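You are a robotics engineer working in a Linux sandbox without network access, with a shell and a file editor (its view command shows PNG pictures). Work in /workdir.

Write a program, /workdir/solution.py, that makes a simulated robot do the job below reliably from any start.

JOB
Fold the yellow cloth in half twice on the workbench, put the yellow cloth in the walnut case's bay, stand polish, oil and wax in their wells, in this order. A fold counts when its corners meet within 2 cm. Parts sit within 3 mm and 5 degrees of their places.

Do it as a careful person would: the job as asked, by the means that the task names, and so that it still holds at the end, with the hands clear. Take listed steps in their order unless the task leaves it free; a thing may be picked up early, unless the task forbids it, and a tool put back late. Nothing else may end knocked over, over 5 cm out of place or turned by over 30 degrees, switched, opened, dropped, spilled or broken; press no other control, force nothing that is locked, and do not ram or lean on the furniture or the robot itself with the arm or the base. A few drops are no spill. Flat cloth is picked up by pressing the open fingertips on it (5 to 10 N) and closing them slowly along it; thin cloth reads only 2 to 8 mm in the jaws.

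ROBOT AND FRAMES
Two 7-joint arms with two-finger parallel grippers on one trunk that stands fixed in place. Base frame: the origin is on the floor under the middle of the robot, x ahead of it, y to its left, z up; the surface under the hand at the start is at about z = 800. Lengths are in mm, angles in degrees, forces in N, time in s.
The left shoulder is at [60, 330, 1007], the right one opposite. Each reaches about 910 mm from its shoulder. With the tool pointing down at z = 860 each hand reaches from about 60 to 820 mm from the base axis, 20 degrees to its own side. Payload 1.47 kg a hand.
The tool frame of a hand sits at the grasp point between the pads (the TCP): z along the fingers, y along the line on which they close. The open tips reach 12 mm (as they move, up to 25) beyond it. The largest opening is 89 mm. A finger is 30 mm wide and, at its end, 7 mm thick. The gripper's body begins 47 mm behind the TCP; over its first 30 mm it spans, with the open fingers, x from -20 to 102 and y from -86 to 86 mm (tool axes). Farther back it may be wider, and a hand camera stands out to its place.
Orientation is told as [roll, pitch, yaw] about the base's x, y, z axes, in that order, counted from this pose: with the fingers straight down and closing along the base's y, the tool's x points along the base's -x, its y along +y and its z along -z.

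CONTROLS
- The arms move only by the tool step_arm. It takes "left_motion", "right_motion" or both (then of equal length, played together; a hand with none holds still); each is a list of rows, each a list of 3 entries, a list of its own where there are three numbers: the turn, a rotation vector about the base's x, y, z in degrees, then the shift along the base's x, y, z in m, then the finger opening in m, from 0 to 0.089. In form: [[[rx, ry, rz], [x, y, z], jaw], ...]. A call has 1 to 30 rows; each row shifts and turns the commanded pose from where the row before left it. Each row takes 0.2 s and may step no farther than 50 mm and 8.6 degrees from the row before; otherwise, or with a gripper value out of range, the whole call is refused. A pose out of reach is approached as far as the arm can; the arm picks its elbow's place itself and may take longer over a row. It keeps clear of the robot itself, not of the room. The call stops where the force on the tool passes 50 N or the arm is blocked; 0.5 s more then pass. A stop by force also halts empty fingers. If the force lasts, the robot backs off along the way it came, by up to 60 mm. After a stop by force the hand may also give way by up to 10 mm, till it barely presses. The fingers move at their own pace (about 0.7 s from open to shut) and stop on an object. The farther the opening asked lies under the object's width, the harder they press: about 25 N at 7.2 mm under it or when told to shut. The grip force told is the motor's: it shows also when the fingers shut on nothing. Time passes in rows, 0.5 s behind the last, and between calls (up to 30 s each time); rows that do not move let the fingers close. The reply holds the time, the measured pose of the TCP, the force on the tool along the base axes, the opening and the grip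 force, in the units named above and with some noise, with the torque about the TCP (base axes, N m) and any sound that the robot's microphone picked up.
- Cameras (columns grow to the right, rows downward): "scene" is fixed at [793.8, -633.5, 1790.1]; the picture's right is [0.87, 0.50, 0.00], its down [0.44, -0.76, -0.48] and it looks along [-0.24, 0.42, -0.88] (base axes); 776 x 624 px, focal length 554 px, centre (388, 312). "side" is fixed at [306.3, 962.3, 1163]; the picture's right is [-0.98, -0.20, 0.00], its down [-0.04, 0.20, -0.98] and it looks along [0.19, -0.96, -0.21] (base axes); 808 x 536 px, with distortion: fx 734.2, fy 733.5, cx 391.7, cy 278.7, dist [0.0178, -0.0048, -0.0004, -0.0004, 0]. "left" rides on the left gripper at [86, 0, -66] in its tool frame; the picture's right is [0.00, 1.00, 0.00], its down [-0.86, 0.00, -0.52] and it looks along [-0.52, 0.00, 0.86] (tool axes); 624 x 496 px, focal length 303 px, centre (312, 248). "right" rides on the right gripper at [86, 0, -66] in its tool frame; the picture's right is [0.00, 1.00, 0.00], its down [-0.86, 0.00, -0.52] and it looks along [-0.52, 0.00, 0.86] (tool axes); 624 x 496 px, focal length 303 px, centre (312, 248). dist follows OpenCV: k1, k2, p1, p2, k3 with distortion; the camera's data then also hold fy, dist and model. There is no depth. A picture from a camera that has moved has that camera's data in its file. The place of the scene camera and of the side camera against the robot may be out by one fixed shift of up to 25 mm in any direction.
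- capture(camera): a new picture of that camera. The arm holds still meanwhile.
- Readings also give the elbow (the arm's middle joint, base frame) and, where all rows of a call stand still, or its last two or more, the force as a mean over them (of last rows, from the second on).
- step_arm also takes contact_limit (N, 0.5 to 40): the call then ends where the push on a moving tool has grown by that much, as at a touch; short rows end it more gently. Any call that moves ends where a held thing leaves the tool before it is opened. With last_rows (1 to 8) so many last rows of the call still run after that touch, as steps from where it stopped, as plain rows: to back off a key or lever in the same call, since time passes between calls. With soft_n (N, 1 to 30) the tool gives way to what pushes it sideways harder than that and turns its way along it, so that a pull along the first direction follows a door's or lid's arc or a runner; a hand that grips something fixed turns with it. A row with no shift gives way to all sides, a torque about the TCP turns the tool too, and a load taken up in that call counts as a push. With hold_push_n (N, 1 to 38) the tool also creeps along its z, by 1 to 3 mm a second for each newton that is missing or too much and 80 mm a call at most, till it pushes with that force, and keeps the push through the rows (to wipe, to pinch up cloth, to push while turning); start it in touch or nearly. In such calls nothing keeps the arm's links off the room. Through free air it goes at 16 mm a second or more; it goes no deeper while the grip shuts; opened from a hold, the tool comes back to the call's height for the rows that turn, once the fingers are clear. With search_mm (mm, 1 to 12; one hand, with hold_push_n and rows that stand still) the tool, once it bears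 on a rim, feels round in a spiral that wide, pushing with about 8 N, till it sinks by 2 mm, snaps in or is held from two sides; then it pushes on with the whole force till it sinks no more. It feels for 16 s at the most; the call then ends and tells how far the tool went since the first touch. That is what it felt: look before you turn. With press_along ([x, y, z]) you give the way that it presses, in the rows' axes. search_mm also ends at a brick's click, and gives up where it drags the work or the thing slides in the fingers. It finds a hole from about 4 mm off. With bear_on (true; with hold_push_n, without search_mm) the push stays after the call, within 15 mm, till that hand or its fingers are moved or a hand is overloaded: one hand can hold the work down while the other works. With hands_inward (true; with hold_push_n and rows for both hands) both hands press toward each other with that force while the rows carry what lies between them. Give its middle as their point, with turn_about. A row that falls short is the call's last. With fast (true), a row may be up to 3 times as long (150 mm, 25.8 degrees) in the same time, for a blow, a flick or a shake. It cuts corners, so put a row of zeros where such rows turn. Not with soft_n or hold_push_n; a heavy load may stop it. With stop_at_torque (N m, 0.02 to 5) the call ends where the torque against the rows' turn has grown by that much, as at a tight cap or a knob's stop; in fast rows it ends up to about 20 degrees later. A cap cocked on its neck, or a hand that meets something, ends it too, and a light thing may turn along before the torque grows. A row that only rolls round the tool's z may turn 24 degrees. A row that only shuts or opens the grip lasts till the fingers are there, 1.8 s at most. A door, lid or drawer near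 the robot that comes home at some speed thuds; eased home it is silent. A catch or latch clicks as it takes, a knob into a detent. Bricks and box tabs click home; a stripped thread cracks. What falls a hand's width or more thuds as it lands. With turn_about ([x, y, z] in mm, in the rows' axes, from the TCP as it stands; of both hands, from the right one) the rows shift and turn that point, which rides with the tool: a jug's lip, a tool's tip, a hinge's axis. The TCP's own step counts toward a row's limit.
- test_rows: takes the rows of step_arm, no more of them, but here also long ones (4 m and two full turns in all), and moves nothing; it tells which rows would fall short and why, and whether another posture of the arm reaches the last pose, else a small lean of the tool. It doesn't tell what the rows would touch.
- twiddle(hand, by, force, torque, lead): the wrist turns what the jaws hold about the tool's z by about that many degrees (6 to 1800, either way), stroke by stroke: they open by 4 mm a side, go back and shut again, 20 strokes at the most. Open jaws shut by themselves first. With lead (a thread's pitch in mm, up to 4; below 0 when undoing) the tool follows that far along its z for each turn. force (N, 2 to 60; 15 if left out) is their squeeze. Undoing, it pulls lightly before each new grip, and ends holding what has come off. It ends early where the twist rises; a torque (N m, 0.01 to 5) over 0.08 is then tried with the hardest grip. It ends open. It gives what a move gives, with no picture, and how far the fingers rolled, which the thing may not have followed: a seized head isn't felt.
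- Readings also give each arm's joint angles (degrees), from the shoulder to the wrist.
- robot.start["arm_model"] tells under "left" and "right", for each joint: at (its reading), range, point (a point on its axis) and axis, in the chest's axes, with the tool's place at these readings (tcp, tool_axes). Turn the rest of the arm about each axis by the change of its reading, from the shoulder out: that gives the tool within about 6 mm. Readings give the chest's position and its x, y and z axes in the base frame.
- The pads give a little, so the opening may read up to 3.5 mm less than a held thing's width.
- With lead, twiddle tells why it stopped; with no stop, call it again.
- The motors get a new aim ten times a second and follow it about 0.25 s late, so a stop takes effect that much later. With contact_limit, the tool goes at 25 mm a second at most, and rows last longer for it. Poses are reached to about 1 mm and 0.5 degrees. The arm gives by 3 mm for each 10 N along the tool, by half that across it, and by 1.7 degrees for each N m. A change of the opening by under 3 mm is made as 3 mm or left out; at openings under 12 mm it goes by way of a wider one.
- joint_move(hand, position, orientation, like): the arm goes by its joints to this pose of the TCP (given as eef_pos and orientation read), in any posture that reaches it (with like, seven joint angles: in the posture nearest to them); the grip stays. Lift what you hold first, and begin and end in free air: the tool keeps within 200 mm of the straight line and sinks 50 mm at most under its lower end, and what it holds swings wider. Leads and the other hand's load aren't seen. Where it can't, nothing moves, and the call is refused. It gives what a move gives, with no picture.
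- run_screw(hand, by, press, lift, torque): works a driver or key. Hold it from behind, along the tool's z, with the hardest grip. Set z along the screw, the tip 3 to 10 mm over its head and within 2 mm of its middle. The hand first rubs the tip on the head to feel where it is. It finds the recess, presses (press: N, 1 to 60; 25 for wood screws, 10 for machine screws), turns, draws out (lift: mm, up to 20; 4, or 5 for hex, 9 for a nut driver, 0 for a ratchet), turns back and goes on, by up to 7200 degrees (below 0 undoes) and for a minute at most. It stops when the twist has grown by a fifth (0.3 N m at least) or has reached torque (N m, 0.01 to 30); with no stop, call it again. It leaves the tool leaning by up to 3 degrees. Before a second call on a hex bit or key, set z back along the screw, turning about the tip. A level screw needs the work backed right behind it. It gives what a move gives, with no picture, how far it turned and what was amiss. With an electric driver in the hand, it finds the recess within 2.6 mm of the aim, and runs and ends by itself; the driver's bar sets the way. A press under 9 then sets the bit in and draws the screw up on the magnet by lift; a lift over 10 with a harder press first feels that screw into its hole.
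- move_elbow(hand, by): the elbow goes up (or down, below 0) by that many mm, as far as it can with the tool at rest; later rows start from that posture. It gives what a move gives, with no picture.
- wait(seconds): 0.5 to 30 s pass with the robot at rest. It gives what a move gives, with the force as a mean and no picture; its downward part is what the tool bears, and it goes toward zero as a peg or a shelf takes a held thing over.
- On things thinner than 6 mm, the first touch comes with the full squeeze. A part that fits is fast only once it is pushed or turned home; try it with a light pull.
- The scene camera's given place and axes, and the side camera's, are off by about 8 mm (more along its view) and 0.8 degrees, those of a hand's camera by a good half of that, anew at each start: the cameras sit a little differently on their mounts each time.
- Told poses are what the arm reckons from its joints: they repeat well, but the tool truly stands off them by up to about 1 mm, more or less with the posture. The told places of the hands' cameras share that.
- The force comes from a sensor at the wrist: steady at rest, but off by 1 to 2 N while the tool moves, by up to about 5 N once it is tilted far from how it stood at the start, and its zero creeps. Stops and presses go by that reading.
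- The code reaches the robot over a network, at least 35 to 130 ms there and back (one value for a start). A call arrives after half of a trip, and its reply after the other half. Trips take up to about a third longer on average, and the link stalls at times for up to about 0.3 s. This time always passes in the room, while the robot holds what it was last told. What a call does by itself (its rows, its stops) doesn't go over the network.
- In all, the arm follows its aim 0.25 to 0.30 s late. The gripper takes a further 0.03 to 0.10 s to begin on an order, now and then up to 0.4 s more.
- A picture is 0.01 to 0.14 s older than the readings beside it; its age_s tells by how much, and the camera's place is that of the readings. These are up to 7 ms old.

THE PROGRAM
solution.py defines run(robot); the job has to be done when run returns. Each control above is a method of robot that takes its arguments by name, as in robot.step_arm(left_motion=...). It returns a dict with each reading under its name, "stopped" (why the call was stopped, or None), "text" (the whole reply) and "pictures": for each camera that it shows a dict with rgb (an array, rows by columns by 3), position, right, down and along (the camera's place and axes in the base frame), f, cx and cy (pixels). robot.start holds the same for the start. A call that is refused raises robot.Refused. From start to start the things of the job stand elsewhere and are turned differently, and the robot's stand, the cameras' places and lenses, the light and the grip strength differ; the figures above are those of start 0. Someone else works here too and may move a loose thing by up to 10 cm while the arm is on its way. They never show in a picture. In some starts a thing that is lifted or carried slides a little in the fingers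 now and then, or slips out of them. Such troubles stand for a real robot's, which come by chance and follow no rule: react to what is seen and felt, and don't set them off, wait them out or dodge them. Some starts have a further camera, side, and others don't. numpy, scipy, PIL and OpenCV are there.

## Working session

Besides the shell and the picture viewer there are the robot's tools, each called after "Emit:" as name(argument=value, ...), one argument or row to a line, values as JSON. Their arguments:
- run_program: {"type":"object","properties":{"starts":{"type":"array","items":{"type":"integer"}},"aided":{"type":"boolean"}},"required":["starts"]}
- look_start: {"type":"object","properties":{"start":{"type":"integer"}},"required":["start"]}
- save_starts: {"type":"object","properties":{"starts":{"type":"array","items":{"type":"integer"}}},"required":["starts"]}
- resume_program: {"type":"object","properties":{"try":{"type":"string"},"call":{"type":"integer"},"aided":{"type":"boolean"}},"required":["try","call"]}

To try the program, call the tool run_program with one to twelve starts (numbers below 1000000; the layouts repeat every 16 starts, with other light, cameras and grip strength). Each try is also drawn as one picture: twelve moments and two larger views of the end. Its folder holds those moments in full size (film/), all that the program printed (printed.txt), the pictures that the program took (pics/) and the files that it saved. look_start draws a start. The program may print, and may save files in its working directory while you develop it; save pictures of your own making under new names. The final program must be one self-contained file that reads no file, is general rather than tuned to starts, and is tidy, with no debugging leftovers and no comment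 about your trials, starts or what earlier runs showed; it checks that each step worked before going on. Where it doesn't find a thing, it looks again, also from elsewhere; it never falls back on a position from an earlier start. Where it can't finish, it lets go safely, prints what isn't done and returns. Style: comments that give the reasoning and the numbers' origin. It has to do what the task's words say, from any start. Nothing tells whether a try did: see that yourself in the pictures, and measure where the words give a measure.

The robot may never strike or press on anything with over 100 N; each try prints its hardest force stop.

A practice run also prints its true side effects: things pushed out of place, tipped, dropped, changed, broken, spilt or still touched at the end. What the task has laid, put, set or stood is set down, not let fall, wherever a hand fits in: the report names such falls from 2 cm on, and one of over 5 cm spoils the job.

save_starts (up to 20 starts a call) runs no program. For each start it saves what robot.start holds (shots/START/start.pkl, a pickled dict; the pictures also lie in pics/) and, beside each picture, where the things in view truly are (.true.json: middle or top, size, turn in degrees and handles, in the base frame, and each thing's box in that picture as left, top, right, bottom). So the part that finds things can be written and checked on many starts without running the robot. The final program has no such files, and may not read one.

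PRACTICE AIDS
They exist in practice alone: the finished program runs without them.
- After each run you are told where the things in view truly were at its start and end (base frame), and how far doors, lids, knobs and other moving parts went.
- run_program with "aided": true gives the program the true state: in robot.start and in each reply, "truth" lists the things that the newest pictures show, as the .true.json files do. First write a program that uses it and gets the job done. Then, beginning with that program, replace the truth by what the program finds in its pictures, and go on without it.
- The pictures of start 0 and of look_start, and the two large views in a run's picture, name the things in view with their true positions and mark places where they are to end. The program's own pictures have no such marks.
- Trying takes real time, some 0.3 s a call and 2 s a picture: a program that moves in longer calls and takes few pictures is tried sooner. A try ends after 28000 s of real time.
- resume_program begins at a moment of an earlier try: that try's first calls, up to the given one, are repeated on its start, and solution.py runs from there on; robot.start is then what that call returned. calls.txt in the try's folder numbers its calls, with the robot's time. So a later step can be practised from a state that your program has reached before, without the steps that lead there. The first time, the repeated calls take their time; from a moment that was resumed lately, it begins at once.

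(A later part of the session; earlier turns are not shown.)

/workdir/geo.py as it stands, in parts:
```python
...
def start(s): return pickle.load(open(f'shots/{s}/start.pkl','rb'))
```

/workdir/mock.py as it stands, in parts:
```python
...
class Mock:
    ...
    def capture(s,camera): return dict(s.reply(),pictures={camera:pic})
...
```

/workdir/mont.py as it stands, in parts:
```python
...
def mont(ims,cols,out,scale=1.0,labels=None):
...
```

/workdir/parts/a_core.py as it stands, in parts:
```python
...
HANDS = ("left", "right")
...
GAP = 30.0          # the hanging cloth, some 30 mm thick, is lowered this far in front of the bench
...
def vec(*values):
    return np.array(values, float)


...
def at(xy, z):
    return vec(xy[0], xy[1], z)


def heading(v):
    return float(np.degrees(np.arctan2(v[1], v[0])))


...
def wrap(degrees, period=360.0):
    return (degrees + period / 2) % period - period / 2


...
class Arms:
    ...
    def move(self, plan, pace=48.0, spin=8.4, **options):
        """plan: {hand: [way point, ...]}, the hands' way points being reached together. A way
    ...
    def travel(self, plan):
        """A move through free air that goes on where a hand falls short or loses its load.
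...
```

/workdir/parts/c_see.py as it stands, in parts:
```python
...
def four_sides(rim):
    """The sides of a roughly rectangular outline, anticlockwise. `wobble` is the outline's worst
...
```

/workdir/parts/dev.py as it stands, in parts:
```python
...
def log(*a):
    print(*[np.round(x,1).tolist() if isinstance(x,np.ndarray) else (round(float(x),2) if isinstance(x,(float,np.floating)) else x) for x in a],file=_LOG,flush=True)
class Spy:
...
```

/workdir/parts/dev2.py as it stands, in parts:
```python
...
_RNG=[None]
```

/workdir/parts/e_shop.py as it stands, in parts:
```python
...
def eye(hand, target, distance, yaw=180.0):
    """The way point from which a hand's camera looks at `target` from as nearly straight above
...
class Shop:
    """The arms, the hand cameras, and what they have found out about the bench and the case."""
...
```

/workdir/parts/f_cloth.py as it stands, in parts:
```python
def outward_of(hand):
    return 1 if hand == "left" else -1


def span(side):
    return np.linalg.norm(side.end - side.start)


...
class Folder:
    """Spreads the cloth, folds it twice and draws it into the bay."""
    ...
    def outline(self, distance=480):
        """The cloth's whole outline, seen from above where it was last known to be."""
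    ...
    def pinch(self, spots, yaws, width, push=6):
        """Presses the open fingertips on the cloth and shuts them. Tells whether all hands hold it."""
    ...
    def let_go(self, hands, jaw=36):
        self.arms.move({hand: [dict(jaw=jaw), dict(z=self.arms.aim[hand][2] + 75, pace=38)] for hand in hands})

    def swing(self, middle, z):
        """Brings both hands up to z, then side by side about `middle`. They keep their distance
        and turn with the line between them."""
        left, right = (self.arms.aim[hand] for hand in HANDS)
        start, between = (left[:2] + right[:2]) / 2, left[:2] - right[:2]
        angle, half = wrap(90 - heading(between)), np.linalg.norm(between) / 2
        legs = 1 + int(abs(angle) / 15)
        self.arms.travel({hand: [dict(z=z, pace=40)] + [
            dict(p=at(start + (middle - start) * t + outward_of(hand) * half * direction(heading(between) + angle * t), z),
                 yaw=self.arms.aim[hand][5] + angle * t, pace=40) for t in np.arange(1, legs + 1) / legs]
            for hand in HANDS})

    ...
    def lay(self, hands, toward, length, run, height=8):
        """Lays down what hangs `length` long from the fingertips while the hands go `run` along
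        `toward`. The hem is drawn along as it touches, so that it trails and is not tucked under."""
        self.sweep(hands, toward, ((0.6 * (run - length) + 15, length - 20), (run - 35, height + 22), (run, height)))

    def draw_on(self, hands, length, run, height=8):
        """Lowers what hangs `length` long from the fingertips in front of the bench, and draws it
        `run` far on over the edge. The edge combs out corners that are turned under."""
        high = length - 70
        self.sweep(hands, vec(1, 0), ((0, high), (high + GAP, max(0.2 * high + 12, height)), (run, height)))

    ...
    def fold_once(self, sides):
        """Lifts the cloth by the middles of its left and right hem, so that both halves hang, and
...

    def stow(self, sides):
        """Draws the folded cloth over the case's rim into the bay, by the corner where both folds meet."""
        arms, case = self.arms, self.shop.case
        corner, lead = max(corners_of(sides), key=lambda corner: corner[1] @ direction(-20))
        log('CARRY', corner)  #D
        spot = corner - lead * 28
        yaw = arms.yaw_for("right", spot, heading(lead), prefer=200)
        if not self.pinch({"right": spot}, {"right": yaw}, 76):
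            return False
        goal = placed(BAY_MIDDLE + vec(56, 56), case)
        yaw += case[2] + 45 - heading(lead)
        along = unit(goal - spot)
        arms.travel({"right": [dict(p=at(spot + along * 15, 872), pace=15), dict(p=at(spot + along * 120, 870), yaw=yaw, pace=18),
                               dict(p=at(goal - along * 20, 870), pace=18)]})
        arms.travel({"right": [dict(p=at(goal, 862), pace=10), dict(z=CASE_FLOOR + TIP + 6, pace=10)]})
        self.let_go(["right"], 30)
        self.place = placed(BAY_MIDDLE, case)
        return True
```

```bash
cd /workdir && grep -n "ROUND" runs/020_start138/log.txt | tail -1; tail -32 runs/020_start138/log.txt | cut -c1-250 | head -20; for s in 138 143 144 146 147 140; do grep -A1 "^flat? 1.0" runs/020_start$s/log.txt | grep -v "^--\|^#" | cut -c1-70 | paste - - ; done
```

```text
133:ROUND True 12 180
  dist
flat? 1.02 [289, 297, 293, 289] [6, 1, 3, 3] [11, 4, 3, 3]
ROUND True 12 180
#102 t=241.8(4s) l[275.2, 212.3, 890.9] [0, 0, -180] F[-0.1, -0.4, 0.2] w36.1 g0| r[512.4, 211.0, 888.6] [-2, 2, 180] F[-0.1, -0.3, -0.2] w36.1 g0| 
#103 t=242.9(2s) l[276.2, 212.6, 837.5] [0, 0, -180] F[0.0, 0.1, -0.1] w36.1 g0| r[511.5, 213.1, 836.8] [0, 1, -180] F[-0.2, 0.4, 0.6] w36.1 g0| 
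#104 t=244.7(8s) l[276.1, 212.8, 825.9] [0, 0, -180] F[0.3, -0.6, 3.0] w36.1 g0| r[512.2, 213.1, 829.2] [-1, 1, -180] F[-0.3, 1.6, 3.9] w36.1 g0| 
#105 t=246.3(10s) l[276.4, 211.3, 826.3] [0, 0, -180] F[-0.6, -0.6, 7.6] w5.9 g2| r[512.5, 212.6, 826.5] [-1, 1, -180] F[-1.2, -1.1, 4.8] w2.5 g2| 
#106 t=247.7(9s) l[275.5, 213.1, 842.9] [0, 0, -180] F[0.1, -0.3, 0.1] w2.0 g24| r[511.7, 211.8, 842.1] [-1, 1, -180] F[-0.2, 0.0, 0.3] w2.0 g24| 
#107 t=252.9(35s) l[169.2, 212.7, 1109.7] [0, 0, 90] F[-0.2, -0.1, -0.2] w2.0 g24| r[169.4, -22.0, 1108.0] [0, 0, 90] F[-0.1, 0.2, 0.3] w2.0 g23| 
LAY 1.0
#108 t=255.4(13s) l[213.2, 213.8, 987.5] [0, 0, 90] F[0.9, 0.0, 0.2] w2.0 g24| r[214.2, -21.9, 985.8] [0, 0, 90] F[1.5, -0.4, -1.8] w2.0 g24| stopped in row 10 (left hand): the arm was blocked (forearm on something outside); the com the left forearm 
#109 t=261.2(28s) l[200.3, 213.9, 840.3] [0, 0, 90] F[-0.5, -0.4, 0.3] w2.0 g24| r[201.2, -21.9, 834.9] [0, 0, 90] F[0.0, 0.3, 0.1] w2.0 g24|  the left forearm leant on something, up to 12 N stops so far: 1
#110 t=262.9(9s) l[200.9, 213.4, 833.7] [0, 0, 90] F[-0.7, -0.6, 3.0] w2.0 g24| r[201.5, -21.3, 828.0] [0, 0, 90] F[-0.1, -0.2, 4.4] w2.0 g24|  stops so far: 1
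#111 t=265.1(11s) l[244.9, 212.8, 825.0] [0, 0, 90] F[-1.5, 0.4, 5.4] w40.9 g1| r[245.6, -21.3, 825.6] [0, 0, 90] F[-1.3, -0.2, 3.5] w39.5 g0|  stops so far: 1
#112 t=266.4(8s) l[244.1, 213.8, 900.3] [0, 0, 90] F[-0.1, -0.2, 0.1] w40.3 g0| r[244.9, -22.0, 901.5] [0, 0, 90] F[-0.2, 0.3, 0.2] w39.5 g0|  stops so far: 1
#113 t=269.2(14s) l[330.3, 426.4, 1080.9] [0, 0, 90] F[0.0, -0.1, 0.0] w40.3 g0| r[315.7, 97.3, 1193.3] [0, 17, -180] F[-0.3, 0.2, 0.2] w88.8 g0|  stops so far: 1
#114 cap right [[221, 65, 53], [263, 295, 28], [218, 106, 64], [166, 75, 70]] 0.31 110.0
#115 t=270.5(4s) l[330.1, 426.2, 1080.8] [0, 0, 90] F[-0.4, -0.3, 0.1] w40.3 g0| r[401.1, 80.4, 1229.2] [-2, 19, 179] F[-0.3, 0.0, 0.9] w88.8 g0|  stops so far: 1
#116 cap right [[221, 65, 53], [263, 295, 28], [218, 106, 64], [166, 75, 70]] 0.31 110.0
#117 t=273.5(12s) l[417.5, 396.4, 1253.0] [0, 17, -180] F[0.5, -0.3, 0.1] w88.8 g0| r[329.3, -200.8, 1080.6] [0, 0, 179] F[-0.2, 0.1, 0.7] w88.8 g0|  stops so far: 1
flat? 1.01 [287, 287, 298, 295] [6, 13, 1, 2] [2, 15, 5, 5]	SMOOTHING
flat? 1.01 [294, 288, 288, 298] [2, 5, 10, 2] [5, 1, 14, 4]	ROUND True 12 93
flat? 1.01 [290, 296, 292, 289] [12, 1, 4, 6] [16, 4, 3, 4]	SMOOTHING
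flat? 1.02 [289, 297, 293, 289] [6, 1, 3, 3] [11, 4, 3, 3]	ROUND True 12 180
flat? 1.01 [293, 288, 288, 293] [3, 1, 1, 3] [15, 3, 2, 5]	ROUND True 12 1
flat? 1.01 [293, 296, 288, 289] [3, 1, 2, 1] [4, 6, 14, 3]	SMOOTHING
flat? 1.02 [293, 296, 288, 290] [3, 1, 2, 1] [2, 5, 6, 3]	M1
flat? 1.0 [290, 292, 288, 292] [2, 1, 3, 1] [5, 9, 4, 6]	SMOOTHING
flat? 1.01 [290, 293, 289, 291] [2, 1, 3, 1] [5, 10, 3, 6]	ROUND True 12 88
flat? 1.01 [290, 296, 287, 293] [2, 0, 1, 1] [4, 9, 5, 5]	SMOOTHING
flat? 1.02 [290, 296, 289, 293] [2, 1, 1, 1] [5, 8, 4, 5]	M1
flat? 1.0 [290, 293, 285, 283] [1, 1, 4, 3] [3, 3, 3, 2]	M1
flat? 1.01 [292, 292, 285, 295] [1, 1, 2, 1] [1, 3, 8, 7]	SMOOTHING
flat? 1.01 [292, 292, 285, 295] [1, 1, 2, 1] [1, 3, 7, 7]	M1
flat? 1.0 [291, 290, 286, 293] [2, 1, 3, 2] [3, 11, 5, 4]	SMOOTHING
flat? 1.01 [291, 292, 287, 291] [3, 1, 3, 2] [2, 1, 5, 3]	TUG 33.8
flat? 1.01 [289, 291, 288, 291] [3, 1, 2, 3] [1, 1, 4, 4]	M1
flat? 1.0 [280, 294, 295, 289] [4, 2, 1, 2] [13, 1, 7, 6]	SMOOTHING
flat? 1.0 [280, 294, 295, 288] [3, 2, 1, 2] [13, 3, 7, 6]	ROUND True 6 89
flat? 1.01 [291, 289, 286, 300] [2, 2, 20, 3] [7, 5, 6, 13]	ROUND True 6 87
flat? 1.01 [290, 295, 289, 290] [2, 1, 1, 2] [10, 7, 2, 4]	SMOOTHING
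flat? 1.02 [291, 290, 291, 295] [1, 1, 1, 2] [7, 2, 4, 11]	ROUND True 12 90
flat? 1.0 [287, 291, 285, 294] [2, 1, 1, 6] [1, 2, 6, 14]	ROUND True 6 87
flat? 1.01 [291, 290, 290, 292] [1, 1, 1, 1] [3, 3, 5, 19]	ROUND True 6 88
flat? 1.01 [291, 289, 291, 292] [1, 1, 1, 0] [2, 3, 6, 21]	ROUND True 6 89
flat? 1.01 [291, 291, 290, 292] [3, 1, 2, 1] [18, 3, 3, 5]	ROUND True 12 180
flat? 1.0 [283, 288, 291, 291] [1, 10, 0, 1] [0, 1, 2, 5]	M1
flat? 1.01 [285, 292, 291, 293] [1, 1, 2, 3] [11, 3, 3, 3]	SMOOTHING
flat? 1.01 [287, 293, 291, 293] [1, 1, 3, 3] [9, 3, 4, 2]	ROUND True 12 92
flat? 1.03 [289, 293, 291, 297] [0, 0, 2, 3] [3, 4, 3, 3]	M1
```

```bash
cd /workdir && sed -n '/def fold_once/,/def fold_again/p' old/f_cloth_018.py; sed -n '/def packet_place/,/return/p' old/f_cloth_018.py; grep -l "left the tool" runs/*/log.txt | wc -l; grep -h "left the tool" runs/0{17,18,19,20}*/log.txt | cut -c1-260 | head; python3 - <<'E'
import pickle
s=pickle.load(open('/workdir/shots/0/start.pkl','rb')) if __import__('os').path.exists('/workdir/shots/0/start.pkl') else None
print([j['range'] for j in s['arm_model']['left']['joints']] if 'joints' in s['arm_model']['left'] else s['arm_model']['left'])
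print(s['left_wrist_torque'])
E
```

```text
    def fold_once(self, sides):
        """Lifts the cloth along its middle line, parallel to the hem that was held last, so that both
        halves hang, and lays them down together."""
        ridge = np.mean(self.held, 0)
        k = int(np.argmax([(side.start + side.end - 2 * ridge) @ side.outward for side in sides]))
        redraw(m1=[(44, 20), (36, 16)])  #D
        width, inset = V['m1']
        spots = []
        for side, corner in ((sides[(k + 1) % 4], sides[k].end), (sides[k - 1], sides[k].start)):
            other = side.start + side.end - corner
            # Most of what the held hem's ridge takes up comes out again as it hangs.
            half = (0.7 * CLOTH + 0.3 * np.linalg.norm(other - corner)) / 2
            spots.append(corner + unit(other - corner) * half - side.outward * inset)
        spots = dict(zip(HANDS, sorted(spots, key=lambda spot: -spot[1])))
        yaw = heading(spots["left"] - spots["right"])
        log('M1', dict(V), sides[k].outward)  #D
        if not self.pinch(spots, dict.fromkeys(HANDS, yaw), width):
            return False
        if V['second'] == 'two':
            end = vec(self.shop.front + 180, max(self.edge + 60, -40))
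            self.arms.travel(self.swing(end + vec(0, 220), 180, 985))
            self.lay(HANDS, vec(0, -1), 130, 220)
            self.place = end + vec(0, 60)
        else:
            self.arms.travel(self.swing(vec(self.shop.front - 30, self.spot[1]), 90, 985))
            self.draw_on(130, self.shop.front + 185)
            self.place = self.spot - vec(60, 0)
        self.let_go(HANDS)
        return True

    def packet_place(self):
        """Where the corner in which both folds meet is laid down: on the bay's diagonal."""
        toward = direction(self.shop.case[2] + 90)
        bay = placed(BAY_MIDDLE, self.shop.case)
        short = bay[0] + 70 - self.shop.front - 190
        return bay + toward * (70 - short) + left_of(toward) * (short - 70), toward

    def fold_again(self, sides):
    def packet_place(self):
        """Where the corner in which both folds meet is laid down: on the bay's diagonal."""
        toward = direction(self.shop.case[2] + 90)
        bay = placed(BAY_MIDDLE, self.shop.case)
        short = bay[0] + 70 - self.shop.front - 190
        return bay + toward * (70 - short) + left_of(toward) * (short - 70), toward
18
#131 t=319.6(21s) l[319.7, 401.0, 985.6] [0, 0, 145] F[0.0, 0.2, -0.1] w1.6 g7| r[528.4, 254.0, 984.1] [-18, 1, 144] F[-0.2, -0.5, -0.2] w0.0 g0| stopped in row 13 (right hand): the held thing left the tool; the commanded pose is now th
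#31 t=83.0(33s) l[590.8, 168.7, 834.2] [0, 0, -89] F[-0.7, -0.1, 2.0] w2.7 g9| r[587.2, -115.5, 833.0] [0, 0, 91] F[-0.4, 0.4, -0.1] w0.0 g0| stopped in row 21 (right hand): the held thing left the tool; the commanded pose is now th
#75 t=173.4(8s) l[319.7, 302.1, 842.8] [0, 0, -91] F[-0.2, 0.2, -0.1] w0.0 g22| r[316.1, 47.0, 843.3] [0, 0, 89] F[0.1, 0.5, 0.1] w1.6 g28| stopped in row 1 (left hand): the held thing left the tool; the commanded pose is now the 
#38 t=91.9(5s) l[304.5, 225.3, 843.2] [0, 0, 177] F[0.0, 0.1, 0.0] w2.0 g28| r[293.8, -12.8, 844.0] [0, 0, 177] F[-0.2, 0.2, 0.2] w0.0 g23| stopped in row 1 (right hand): the held thing left the tool; the commanded pose is now the
#41 t=108.7(6s) l[289.3, 141.6, 1150.9] [0, 0, 89] F[0.3, -0.4, 0.0] w0.0 g0| r[290.7, -111.7, 1149.7] [0, 0, 89] F[-0.2, -0.4, -0.2] w1.9 g20| stopped in row 3 (left hand): the held thing left the tool; the commanded pose is now the 
#74 t=181.3(9s) l[544.9, 299.1, 842.1] [0, 0, -180] F[0.2, -0.4, -0.3] w0.0 g1| r[545.6, 28.4, 841.3] [0, 0, -180] F[-0.3, 0.2, 0.4] w2.0 g23| stopped in row 1 (left hand): the held thing left the tool; the commanded pose is now the 
#53 t=126.7(6s) l[501.1, 121.2, 842.4] [0, 0, -179] F[0.0, -0.8, -0.1] w0.0 g20| r[507.8, -109.7, 842.0] [0, 0, -179] F[-0.2, 0.3, 0.0] w0.0 g14| stopped in row 1 (right hand): the held thing left the tool; the commanded pose is now the
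#61 t=144.0(9s) l[268.1, 132.9, 842.2] [0, 0, 179] F[-0.1, -0.5, 0.0] w0.0 g16| r[265.6, -105.5, 842.8] [0, 0, 179] F[0.0, 0.5, 0.0] w1.9 g25| stopped in row 1 (left hand): the held thing left the tool; the commanded pose is now the 
#92 t=205.9(11s) l[429.3, 145.3, 842.2] [0, 0, -178] F[0.0, -0.5, -0.1] w0.0 g17| r[439.5, -96.8, 842.6] [0, 0, -177] F[-0.1, 0.4, 0.3] w1.6 g25| stopped in row 1 (left hand): the held thing left the tool; the commanded pose is now the 
#158 t=349.0(7s) r[637.9, -462.6, 912.7] [2, 0, 180] F[-0.8, -0.9, 3.2] w23.5 g3| stopped in row 7 (right hand): the held thing left the tool; the commanded pose is now the
{'at': [9.3, 8.83, 24.31, 79.2, -3.62, 92.72, -146.87], 'range': [[-175.0, 175.0], [-116.0, 118.0], [-175.0, 175.0], [-3.0, 181.0], [-175.0, 175.0], [-95.0, 178.0], [-175.0, 175.0]], 'point': [[60.0, 330.0, 0.0], [60.0, 330.0, 0.0], [104.4, 322.7, 289.5], [147.6, 293.8, 282.2], [433.5, 112.6, 375.8], [433.5, 112.6, 375.8], [497.1, 71.0, 278.8]], 'axis': [[0.0, 0.0, -1.0], [0.1616, 0.9869, 0.0], [-0.1515, 0.0248, -0.9881], [0.5488, 0.8336, -0.0632], [-0.836, 0.5467, -0.0477], [0.5473, 0.8369, -0.0001], [-0.0002, 0.0003, 1.0]], 'slides': [False, False, False, False, False, False, False], 'tcp': [497.1, 71.0, 129.0], 'tool_axes': [[-1.0, 0.0009, -0.0002], [0.0009, 1.0, -0.0003], [0.0002, -0.0003, -1.0]]}
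[0.0, 0.0, 0.0]
```

```bash
cd /workdir && for s in 137 142 144 146; do grep "^survey" runs/020_start$s/log.txt; grep -B4 -m1 "^M1" runs/020_start$s/log.txt | cut -c1-200; done; cat mk.sh; grep -n "def placed" -A4 parts/d_rigid.py; sed -n 1,5p runs/020_start137/calls.txt; cat mock.py
```

```text
survey 4 [0.8, 1.3, 1.0, 0.2, -0.1, -0.3] [657.9, -361.6, -91.7, 1.0] 302.0 [np.float64(0.93), np.float64(0.98), np.float64(1.0), np.float64(0.89)]
#74 t=163.1(4s) l[328.7, 380.5, 1079.8] [0, 0, -90] F[-0.1, 0.0, 0.0] w0.0 g22| r[422.3, 51.0, 1192.0] [0, 17, -180] F[-0.4, 0.8, 0.3] w88.9 g0| 
#75 cap right [[636, -92, 804], [344, -94, 804], [341, 197, 801], [632, 199, 804]] 0.97 810.0
  dist
flat? 1.0 [287, 292, 292, 288] [2, 0, 2, 3] [0, 3, 4, 2]
M1
survey 4 [6.8, 2.8, 0.1, 0.3, -0.1, 0.6] [600.7, -233.0, -93.3, 1.0] 250.0 [np.float64(0.92), np.float64(1.0), np.float64(0.92), np.float64(0.86)]
#84 t=206.6(6s) l[331.1, 473.8, 1080.8] [0, 0, -90] F[-0.1, -0.1, 0.2] w40.3 g0| r[366.3, 143.2, 1191.4] [0, 17, -180] F[0.0, -0.3, 0.5] w88.7 g0| 
#85 cap right [[582, 290, 801], [581, 2, 805], [286, -2, 801], [288, 293, 801]] 1.0 808.0
  dist
flat? 1.02 [287, 294, 289, 295] [4, 1, 2, 1] [5, 3, 2, 3]
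M1
survey 4 [-2.5, -1.1, 1.4, -0.0, -0.2, -0.2] [557.4, -313.9, -92.3, 1.0] 202.0 [np.float64(0.88), np.float64(0.95), np.float64(0.9), np.float64(0.92)]
#58 t=131.5(5s) l[329.1, 400.7, 1081.1] [0, 0, -90] F[0.3, 0.3, 0.0] w0.0 g22| r[315.4, 69.7, 1192.3] [0, 17, 180] F[0.1, -0.2, -0.1] w88.7 g0| 
#59 cap right [[499, 230, 801], [207, 221, 801], [232, -72, 801], [516, -59, 810]] 0.97 812.0
  dist
flat? 1.0 [290, 293, 285, 283] [1, 1, 4, 3] [3, 3, 3, 2]
M1
survey 4 [1.7, 3.1, 1.1, -0.2, 0.1, 0.3] [620.4, -224.9, -91.2, 1.0] 252.0 [np.float64(0.94), np.float64(1.0), np.float64(0.94), np.float64(0.92)]
#72 t=163.4(4s) l[329.4, 479.2, 1080.6] [0, 0, -90] F[0.2, 0.1, 0.5] w0.0 g18| r[371.2, 148.6, 1191.6] [0, 17, 180] F[0.1, -0.1, 0.2] w88.8 g0| 
#73 cap right [[589, 10, 805], [297, 3, 801], [285, 293, 801], [577, 299, 803]] 0.99 810.0
  dist
flat? 1.01 [289, 291, 288, 291] [3, 1, 2, 3] [1, 1, 4, 4]
M1
#!/bin/bash
# mk.sh experiment.py ["extra code"]
( cat parts/a_core.py parts/dev.py parts/dev2.py parts/c_see.py parts/d_rigid.py parts/e_shop.py parts/f_cloth.py parts/g_*.py 2>/dev/null; echo "$2"; cat $1 ) > solution.py; python3 -m pyflakes solution.py 2>/dev/null | grep -v imported; python3 -c "import ast;ast.parse(open('solution.py').read())"
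18:def placed(model, pose):
19-    """An edge model, or a bare point, at the pose x, y, angle, scale."""
20-    spin = np.array([direction(pose[2]), direction(pose[2] + 90)])
21-    if np.ndim(model) == 1:
22-        return pose[3] * np.asarray(model) @ spin + pose[:2]
1 1.1 s step_arm
2 6.3 s step_arm
3 6.4 s capture
4 10.1 s step_arm
5 10.2 s capture
import pickle,glob,os,sys,numpy as np,geo
src=open('/workdir/solution.py').read(); os.makedirs('/tmp/mock',exist_ok=True)
start=pickle.load(open(sorted(glob.glob('/workdir/shots/*/start.pkl'))[0],'rb'))
pic=geo.load_pic(sorted(glob.glob('/workdir/runs/015_start16/pics/*right.png'))[-1])
os.chdir('/tmp/mock'); exec(src)
class Mock:
    class Refused(Exception): pass
    def __init__(s):
        s.start=start; s.st={k:v for k,v in start.items() if k!='pictures'}; s.held=4.0
        s.P={h:[vec(*start[h+'_eef_pos']),euler(*start[h+'_orientation'])] for h in HANDS}
    def reply(s): return dict(s.st,stopped=None,text='')
    def step_arm(s,**kw):
        for h in HANDS:
            R=kw.get(h+'_motion',[]); assert len(R)<=30
            for t,d,j in R:
                k=3 if kw.get('fast') else 1
                assert np.linalg.norm(t)<=8.6*k and np.linalg.norm(d)<=0.05*k and 0<=j<=0.089,(t,d,j)
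                s.P[h]=[s.P[h][0]+vec(*d)*1000,turn(t)@s.P[h][1]]; s.st[h+'_gripper_width']=round(max(j*1000,s.held),1)
            s.st[h+'_eef_pos']=s.P[h][0].round(1).tolist(); s.st[h+'_orientation']=Rotation.from_matrix(s.P[h][1]@DOWN).as_euler('xyz',degrees=True).round(1).tolist()
        s.st['time']+=0.2*max(len(kw.get(h+'_motion',[])) for h in HANDS)+0.5
        return s.reply()
    def wait(s,seconds): return s.reply()
    def capture(s,camera): return dict(s.reply(),pictures={camera:pic})
def rect(c,a,b,ang=0):
    m=np.zeros((900,900),np.uint8); G=Grid(c,449.5); d=direction(ang); e=left_of(d)
    cv2.fillPoly(m,[G.cells([vec(*c)+d*a/2*i+e*b/2*j for i,j in ((1,1),(1,-1),(-1,-1),(-1,1))]).astype(np.int32)],1); return evenly(outlines(G,m)[0])
m=Mock(); robot=SPY[0]=Spy(m); variants(robot,until=[0])
shop=Shop(robot); shop.case=vec(558,-314,-92,1); shop.front=200; shop.mounts['right']=pickle.load(open('/workdir/v/calib.pkl','rb'))['runs/015_start16']
exec(open('/workdir/'+sys.argv[1]).read())
```

```bash
cd /workdir && cp parts/f_cloth.py old/f_cloth_020.py && python3 - <<'E'
p='parts/f_cloth.py'; s=open(p).read()
def rep(a,b):
    global s
    assert s.count(a)==1,(a,s.count(a)); s=s.replace(a,b)
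rep('''    def swing(self, middle, z):
        """Brings both hands up to z, then side by side about `middle`. They keep their distance
        and turn with the line between them."""''','''    def swing(self, middle, z, line=90):
        """Brings both hands up to z, then to a line of this heading about `middle`. They keep their
        distance and turn with the line between them."""''')
rep("wrap(90 - heading(between))","wrap(line - heading(between))")
i=s.index("    def fold_once(self, sides):"); j=s.index("    def stow(self, sides):")
s=s[:i]+'''    def fold_once(self, sides, offset=0):
        """Lifts the cloth by the middles of its left and right hem, so that both halves hang, gives
        it a quarter turn and lays the halves down together."""
        spots = {}
        for hand in HANDS:
            side = max(sides, key=lambda side: outward_of(hand) * side.outward[1])
            spots[hand] = (side.start + side.end) / 2 - side.outward * 18 - vec(offset / 2, 0)
        line = heading(spots["left"] - spots["right"])
        log('M1')  #D
        if not self.pinch(spots, dict.fromkeys(HANDS, line + 180), 40):
            return False
        end = vec(self.shop.front + 175, max(self.edge + 60, -60))
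        self.swing(end + vec(0, 220), 985, 0)
        self.lay(HANDS, vec(0, -1), 130, 220)
        self.let_go(HANDS)
        self.place = end + vec(0, 60)
        return True

    def land_packet(self):
        y = (self.arms.aim["left"][1] + self.arms.aim["right"][1]) / 2
        self.swing(vec(self.shop.front - GAP, y), 985)
        self.shop.robot.capture(camera='scene')  #D
        self.draw_on(HANDS, 120, GAP + 185)
        self.let_go(HANDS)
        self.place = vec(self.shop.front + 120, y)

'''+s[j:]
open(p,'w').write(s)
E
cat > xcommon.py <<'E'
def tell(tag,sides):
    if sides: log(tag,[int(span(s)) for s in sides],[int(s.wobble) for s in sides],[int(s.blunt[0]) for s in sides],[int(heading(s.outward)) for s in sides])
def resume(robot,mount,case,front):
    robot=SPY[0]=Spy(robot); _RNG[0]=np.random.default_rng()
    shop=Shop(robot); shop.mounts['right']=vec(*mount); shop.case=vec(*case); shop.front=front
    return robot,shop,Folder(shop)
S137=([0.8, 1.3, 1.0, 0.2, -0.1, -0.3],[657.9, -361.6, -91.7, 1.0],302.0)
def peek(robot,cam,tag):
    r=robot.capture(camera=cam); cv2.imwrite('P%02d_%s.png'%(robot.n,tag),r['pictures'][cam]['rgb'][:,:,::-1])
E
cat > x4.py <<'E'
def run(robot):
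    robot,shop,f=resume(robot,*S137); arms=f.arms
    f.place=vec(490,50); sides=four_sides(f.outline())
    f.fold_once(sides); log('FOLD1'); sides=four_sides(f.outline(380)); tell('seen1',sides)
    free,spine=(max(sides,key=lambda side:sign*side.outward[1]) for sign in (1,-1))
    R=(spine.start+spine.end)/2-spine.outward*20; L=(free.start+free.end)/2-free.outward*14
    line=heading(L-R); log('M2',L,R)
    arms.travel({'right':[dict(p=at(R,890),roll=0,pitch=0,yaw=line,jaw=89)],'left':[eye('left',at(L-vec(0,20),805),230,270)]})
    arms.move({'right':[dict(z=832,pace=28)]}); arms.move({'right':[dict(rows=6)]},hold_push_n=6); arms.move({'right':[dict(jaw=0,rows=2)]},hold_push_n=6)
    arms.travel({'left':[dict(p=at(L+vec(0,150),870),roll=0,pitch=0,yaw=90+180,jaw=89)]})
    arms.travel({'left':[dict(p=at(L+vec(170,150),900),roll=0,pitch=0,yaw=50,jaw=89)]})
    peek(robot,'left','closed'); peek(robot,'scene','closed')
    for z in (845,865,890):
        arms.move({'right':[dict(z=z,pace=10)]}); peek(robot,'left','z%d'%z)
E
./mk.sh x4.py "$(cat xcommon.py)"
```

```text
(no output)
```

```bash
cd /workdir && python3 - <<'E'
s=open('x4.py').read()
i=s.index("    arms.travel({'left':[dict(p=at(L+vec(0,150)"); j=s.index("    peek(robot,'left','closed')")
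s=s[:i]+s[j:]
s=s.replace("eye('left',at(L-vec(0,20),805),230,270)","dict(p=at(L+vec(0,130),850),roll=0,pitch=-20,yaw=270,jaw=89)")
s=s.replace("    arms.travel({'right':[dict(p=at(R,890)","    arms.travel({'left':[dict(p=at(L+vec(0,200),950),roll=0,pitch=0,yaw=270,jaw=89)]})\n    arms.travel({'right':[dict(p=at(R,890)")
open('x4.py','w').write(s)
E
./mk.sh x4.py "$(cat xcommon.py)"
```

```text
(no output)
```

Emit:
resume_program(
  try="020_start137",
  call=75,
  aided=true,
)

```text
start 137: the program ran to its end; ended at 210 s after 25 calls; force stops 0; side effects: ck cloth is still touched; picture: runs/021_start137/film.png
truly, at the start (base frame, mm): yellow cloth middle [680.0, 196.0, 823.0], its own corners [[731.0, 216.0, 801.0], [656.0, 312.0, 801.0], [735.0, 246.0, 824.0], [640.0, 72.0, 805.0]], 21% lying open; workbench top [560.0, -130.0, 802.0], turned -90.0 degrees; walnut case's bay top [659.0, -322.0, 812.0], turned -92.0 degrees; walnut case middle [657.0, -362.0, 818.0], turned -92.0 degrees; guitar polish bottle middle [724.0, -559.0, 854.0], turned -88.0 degrees; fretboard oil bottle middle [649.0, -557.0, 846.0], turned -85.0 degrees; fret wax tin middle [574.0, -555.0, 822.0], turned -92.0 degrees; left bench drawer middle [522.0, 100.0, 678.0], slid to 0.0 (shut 0.0, open 340.0); black neck bolt middle [841.0, -28.0, 840.0], turned -100.0 degrees
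truly, at the end (base frame, mm): yellow cloth middle [474.0, -15.0, 826.0], its own corners [[347.0, 22.0, 806.0], [362.0, 29.0, 804.0], [582.0, 38.0, 805.0], [581.0, 39.0, 804.0]], 34% lying open; workbench top [560.0, -130.0, 802.0], turned -90.0 degrees; walnut case's bay top [659.0, -322.0, 812.0], turned -92.0 degrees; walnut case middle [657.0, -362.0, 818.0], turned -92.0 degrees; guitar polish bottle middle [724.0, -559.0, 854.0], turned -88.0 degrees; fretboard oil bottle middle [649.0, -557.0, 846.0], turned -85.0 degrees; fret wax tin middle [574.0, -555.0, 822.0], turned -92.0 degrees; left bench drawer middle [522.0, 100.0, 678.0], slid to 0.0 (shut 0.0, open 340.0); vise jaw middle [308.0, 480.0, 858.0], slid to 80.0 (shut 0.0, open 90.0); cardboard sheet middle [721.0, -284.0, 802.0], turned -91.0 degrees; black neck bolt middle [841.0, -28.0, 840.0], turned -100.0 degrees; mahogany trial block middle [841.0, -28.0, 818.0], turned -100.0 degrees; vise handle middle [221.0, 480.0, 840.0], turned to 7200.0 degrees (shut 0.0, open 8100.0); sanding block middle [870.0, 220.0, 815.0], turned -10.0 degrees; pencil middle [861.0, -198.0, 808.0], turned -84.0 degrees
truly, parts that move: left bench drawer slides from 0 (shut) to 340 (open) mm: 0 at the start, 0 to 0 on the way, 0 at the end; vise jaw slides from 0 (shut) to 90 (open) mm: 80 at the start, 80 to 80 on the way, 80 at the end; vise handle turns from 0 (shut) to 8100 (open) degrees: 7200 at the start, 7200 to 7200 on the way, 7200 at the end; right bench drawer slides from 0 (shut) to 340 (open) mm: 0 at the start, 0 to 0 on the way, 0 at the end
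```

```bash
cd /workdir; cut -c1-200 runs/021_start137/log.txt | grep -v "^#.* t=" ; grep -n "cap right" runs/021_start137/log.txt | cut -c1-30; tail -28 runs/021_start137/calls.txt | tr '\n' ';'; cat > pk.py <<'E'
import sys,glob,cv2,mont,os
fs=[]
for d in sys.argv[3:]: fs+=sorted(glob.glob(f'runs/{d}*/P*.png'))
mont.mont([cv2.imread(f) for f in fs],int(sys.argv[1]),'v/a.png',float(sys.argv[2]),[os.path.basename(f)[:-4] for f in fs])
E
rm runs/021_start137/P*scene* 2>/dev/null; python3 pk.py 3 0.9 021
```

```text
#2 cap right [[636, -92, 804], [344, -94, 804], [341, 197, 801], [632, 199, 804]] 0.97 810.0
  dist
M1
FOLD1
#12 cap right [[324, 60, 803], [331, 72, 806], [626, 73, 805], [620, 70, 804]] 0.5 818.0
  dist 10:14 32:6
seen1 [146, 301, 141, 294] [1, 1, 0, 1] [0, 4, 6, 0] [0, 91, -177, -90]
M2 [476.3, 59.9] [479.6, -50.0]
#18 cap left [[337, 32, 804], [347, 39, 805], [609, 46, 805], [605, 48, 804]] 0.41 829.0
#19 cap scene [[337, 32, 804], [347, 39, 805], [609, 46, 805], [605, 48, 804]] 0.41 829.0
#21 cap left [[332, 33, 805], [345, 40, 805], [606, 44, 805], [603, 46, 804]] 0.41 849.0
#23 cap left [[337, 29, 805], [350, 36, 804], [600, 42, 805], [597, 43, 804]] 0.39 870.0
#25 cap left [[347, 22, 806], [362, 29, 804], [582, 38, 805], [581, 39, 804]] 0.34 894.0
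2:#2 cap right [[636, -92, 804
15:#12 cap right [[324, 60, 80
73 160.2 s step_arm;74 163.1 s step_arm;75 163.2 s capture;76 164.1 s step_arm;77 164.2 s capture;78 168.3 s step_arm;79 169.3 s step_arm;80 171.2 s step_arm;81 177.4 s step_arm;82 178.5 s step_arm;83 183.5 s step_arm;84 187.1 s step_arm;85 189.6 s step_arm;86 192.6 s step_arm;87 192.9 s capture;88 196.0 s step_arm;89 199.0 s step_arm;90 200.4 s step_arm;91 202.3 s step_arm;92 205.7 s step_arm;93 205.8 s capture;94 205.9 s capture;95 207.2 s step_arm;96 207.3 s capture;97 208.4 s step_arm;98 208.5 s capture;99 209.8 s step_arm;100 209.9 s capture;
```

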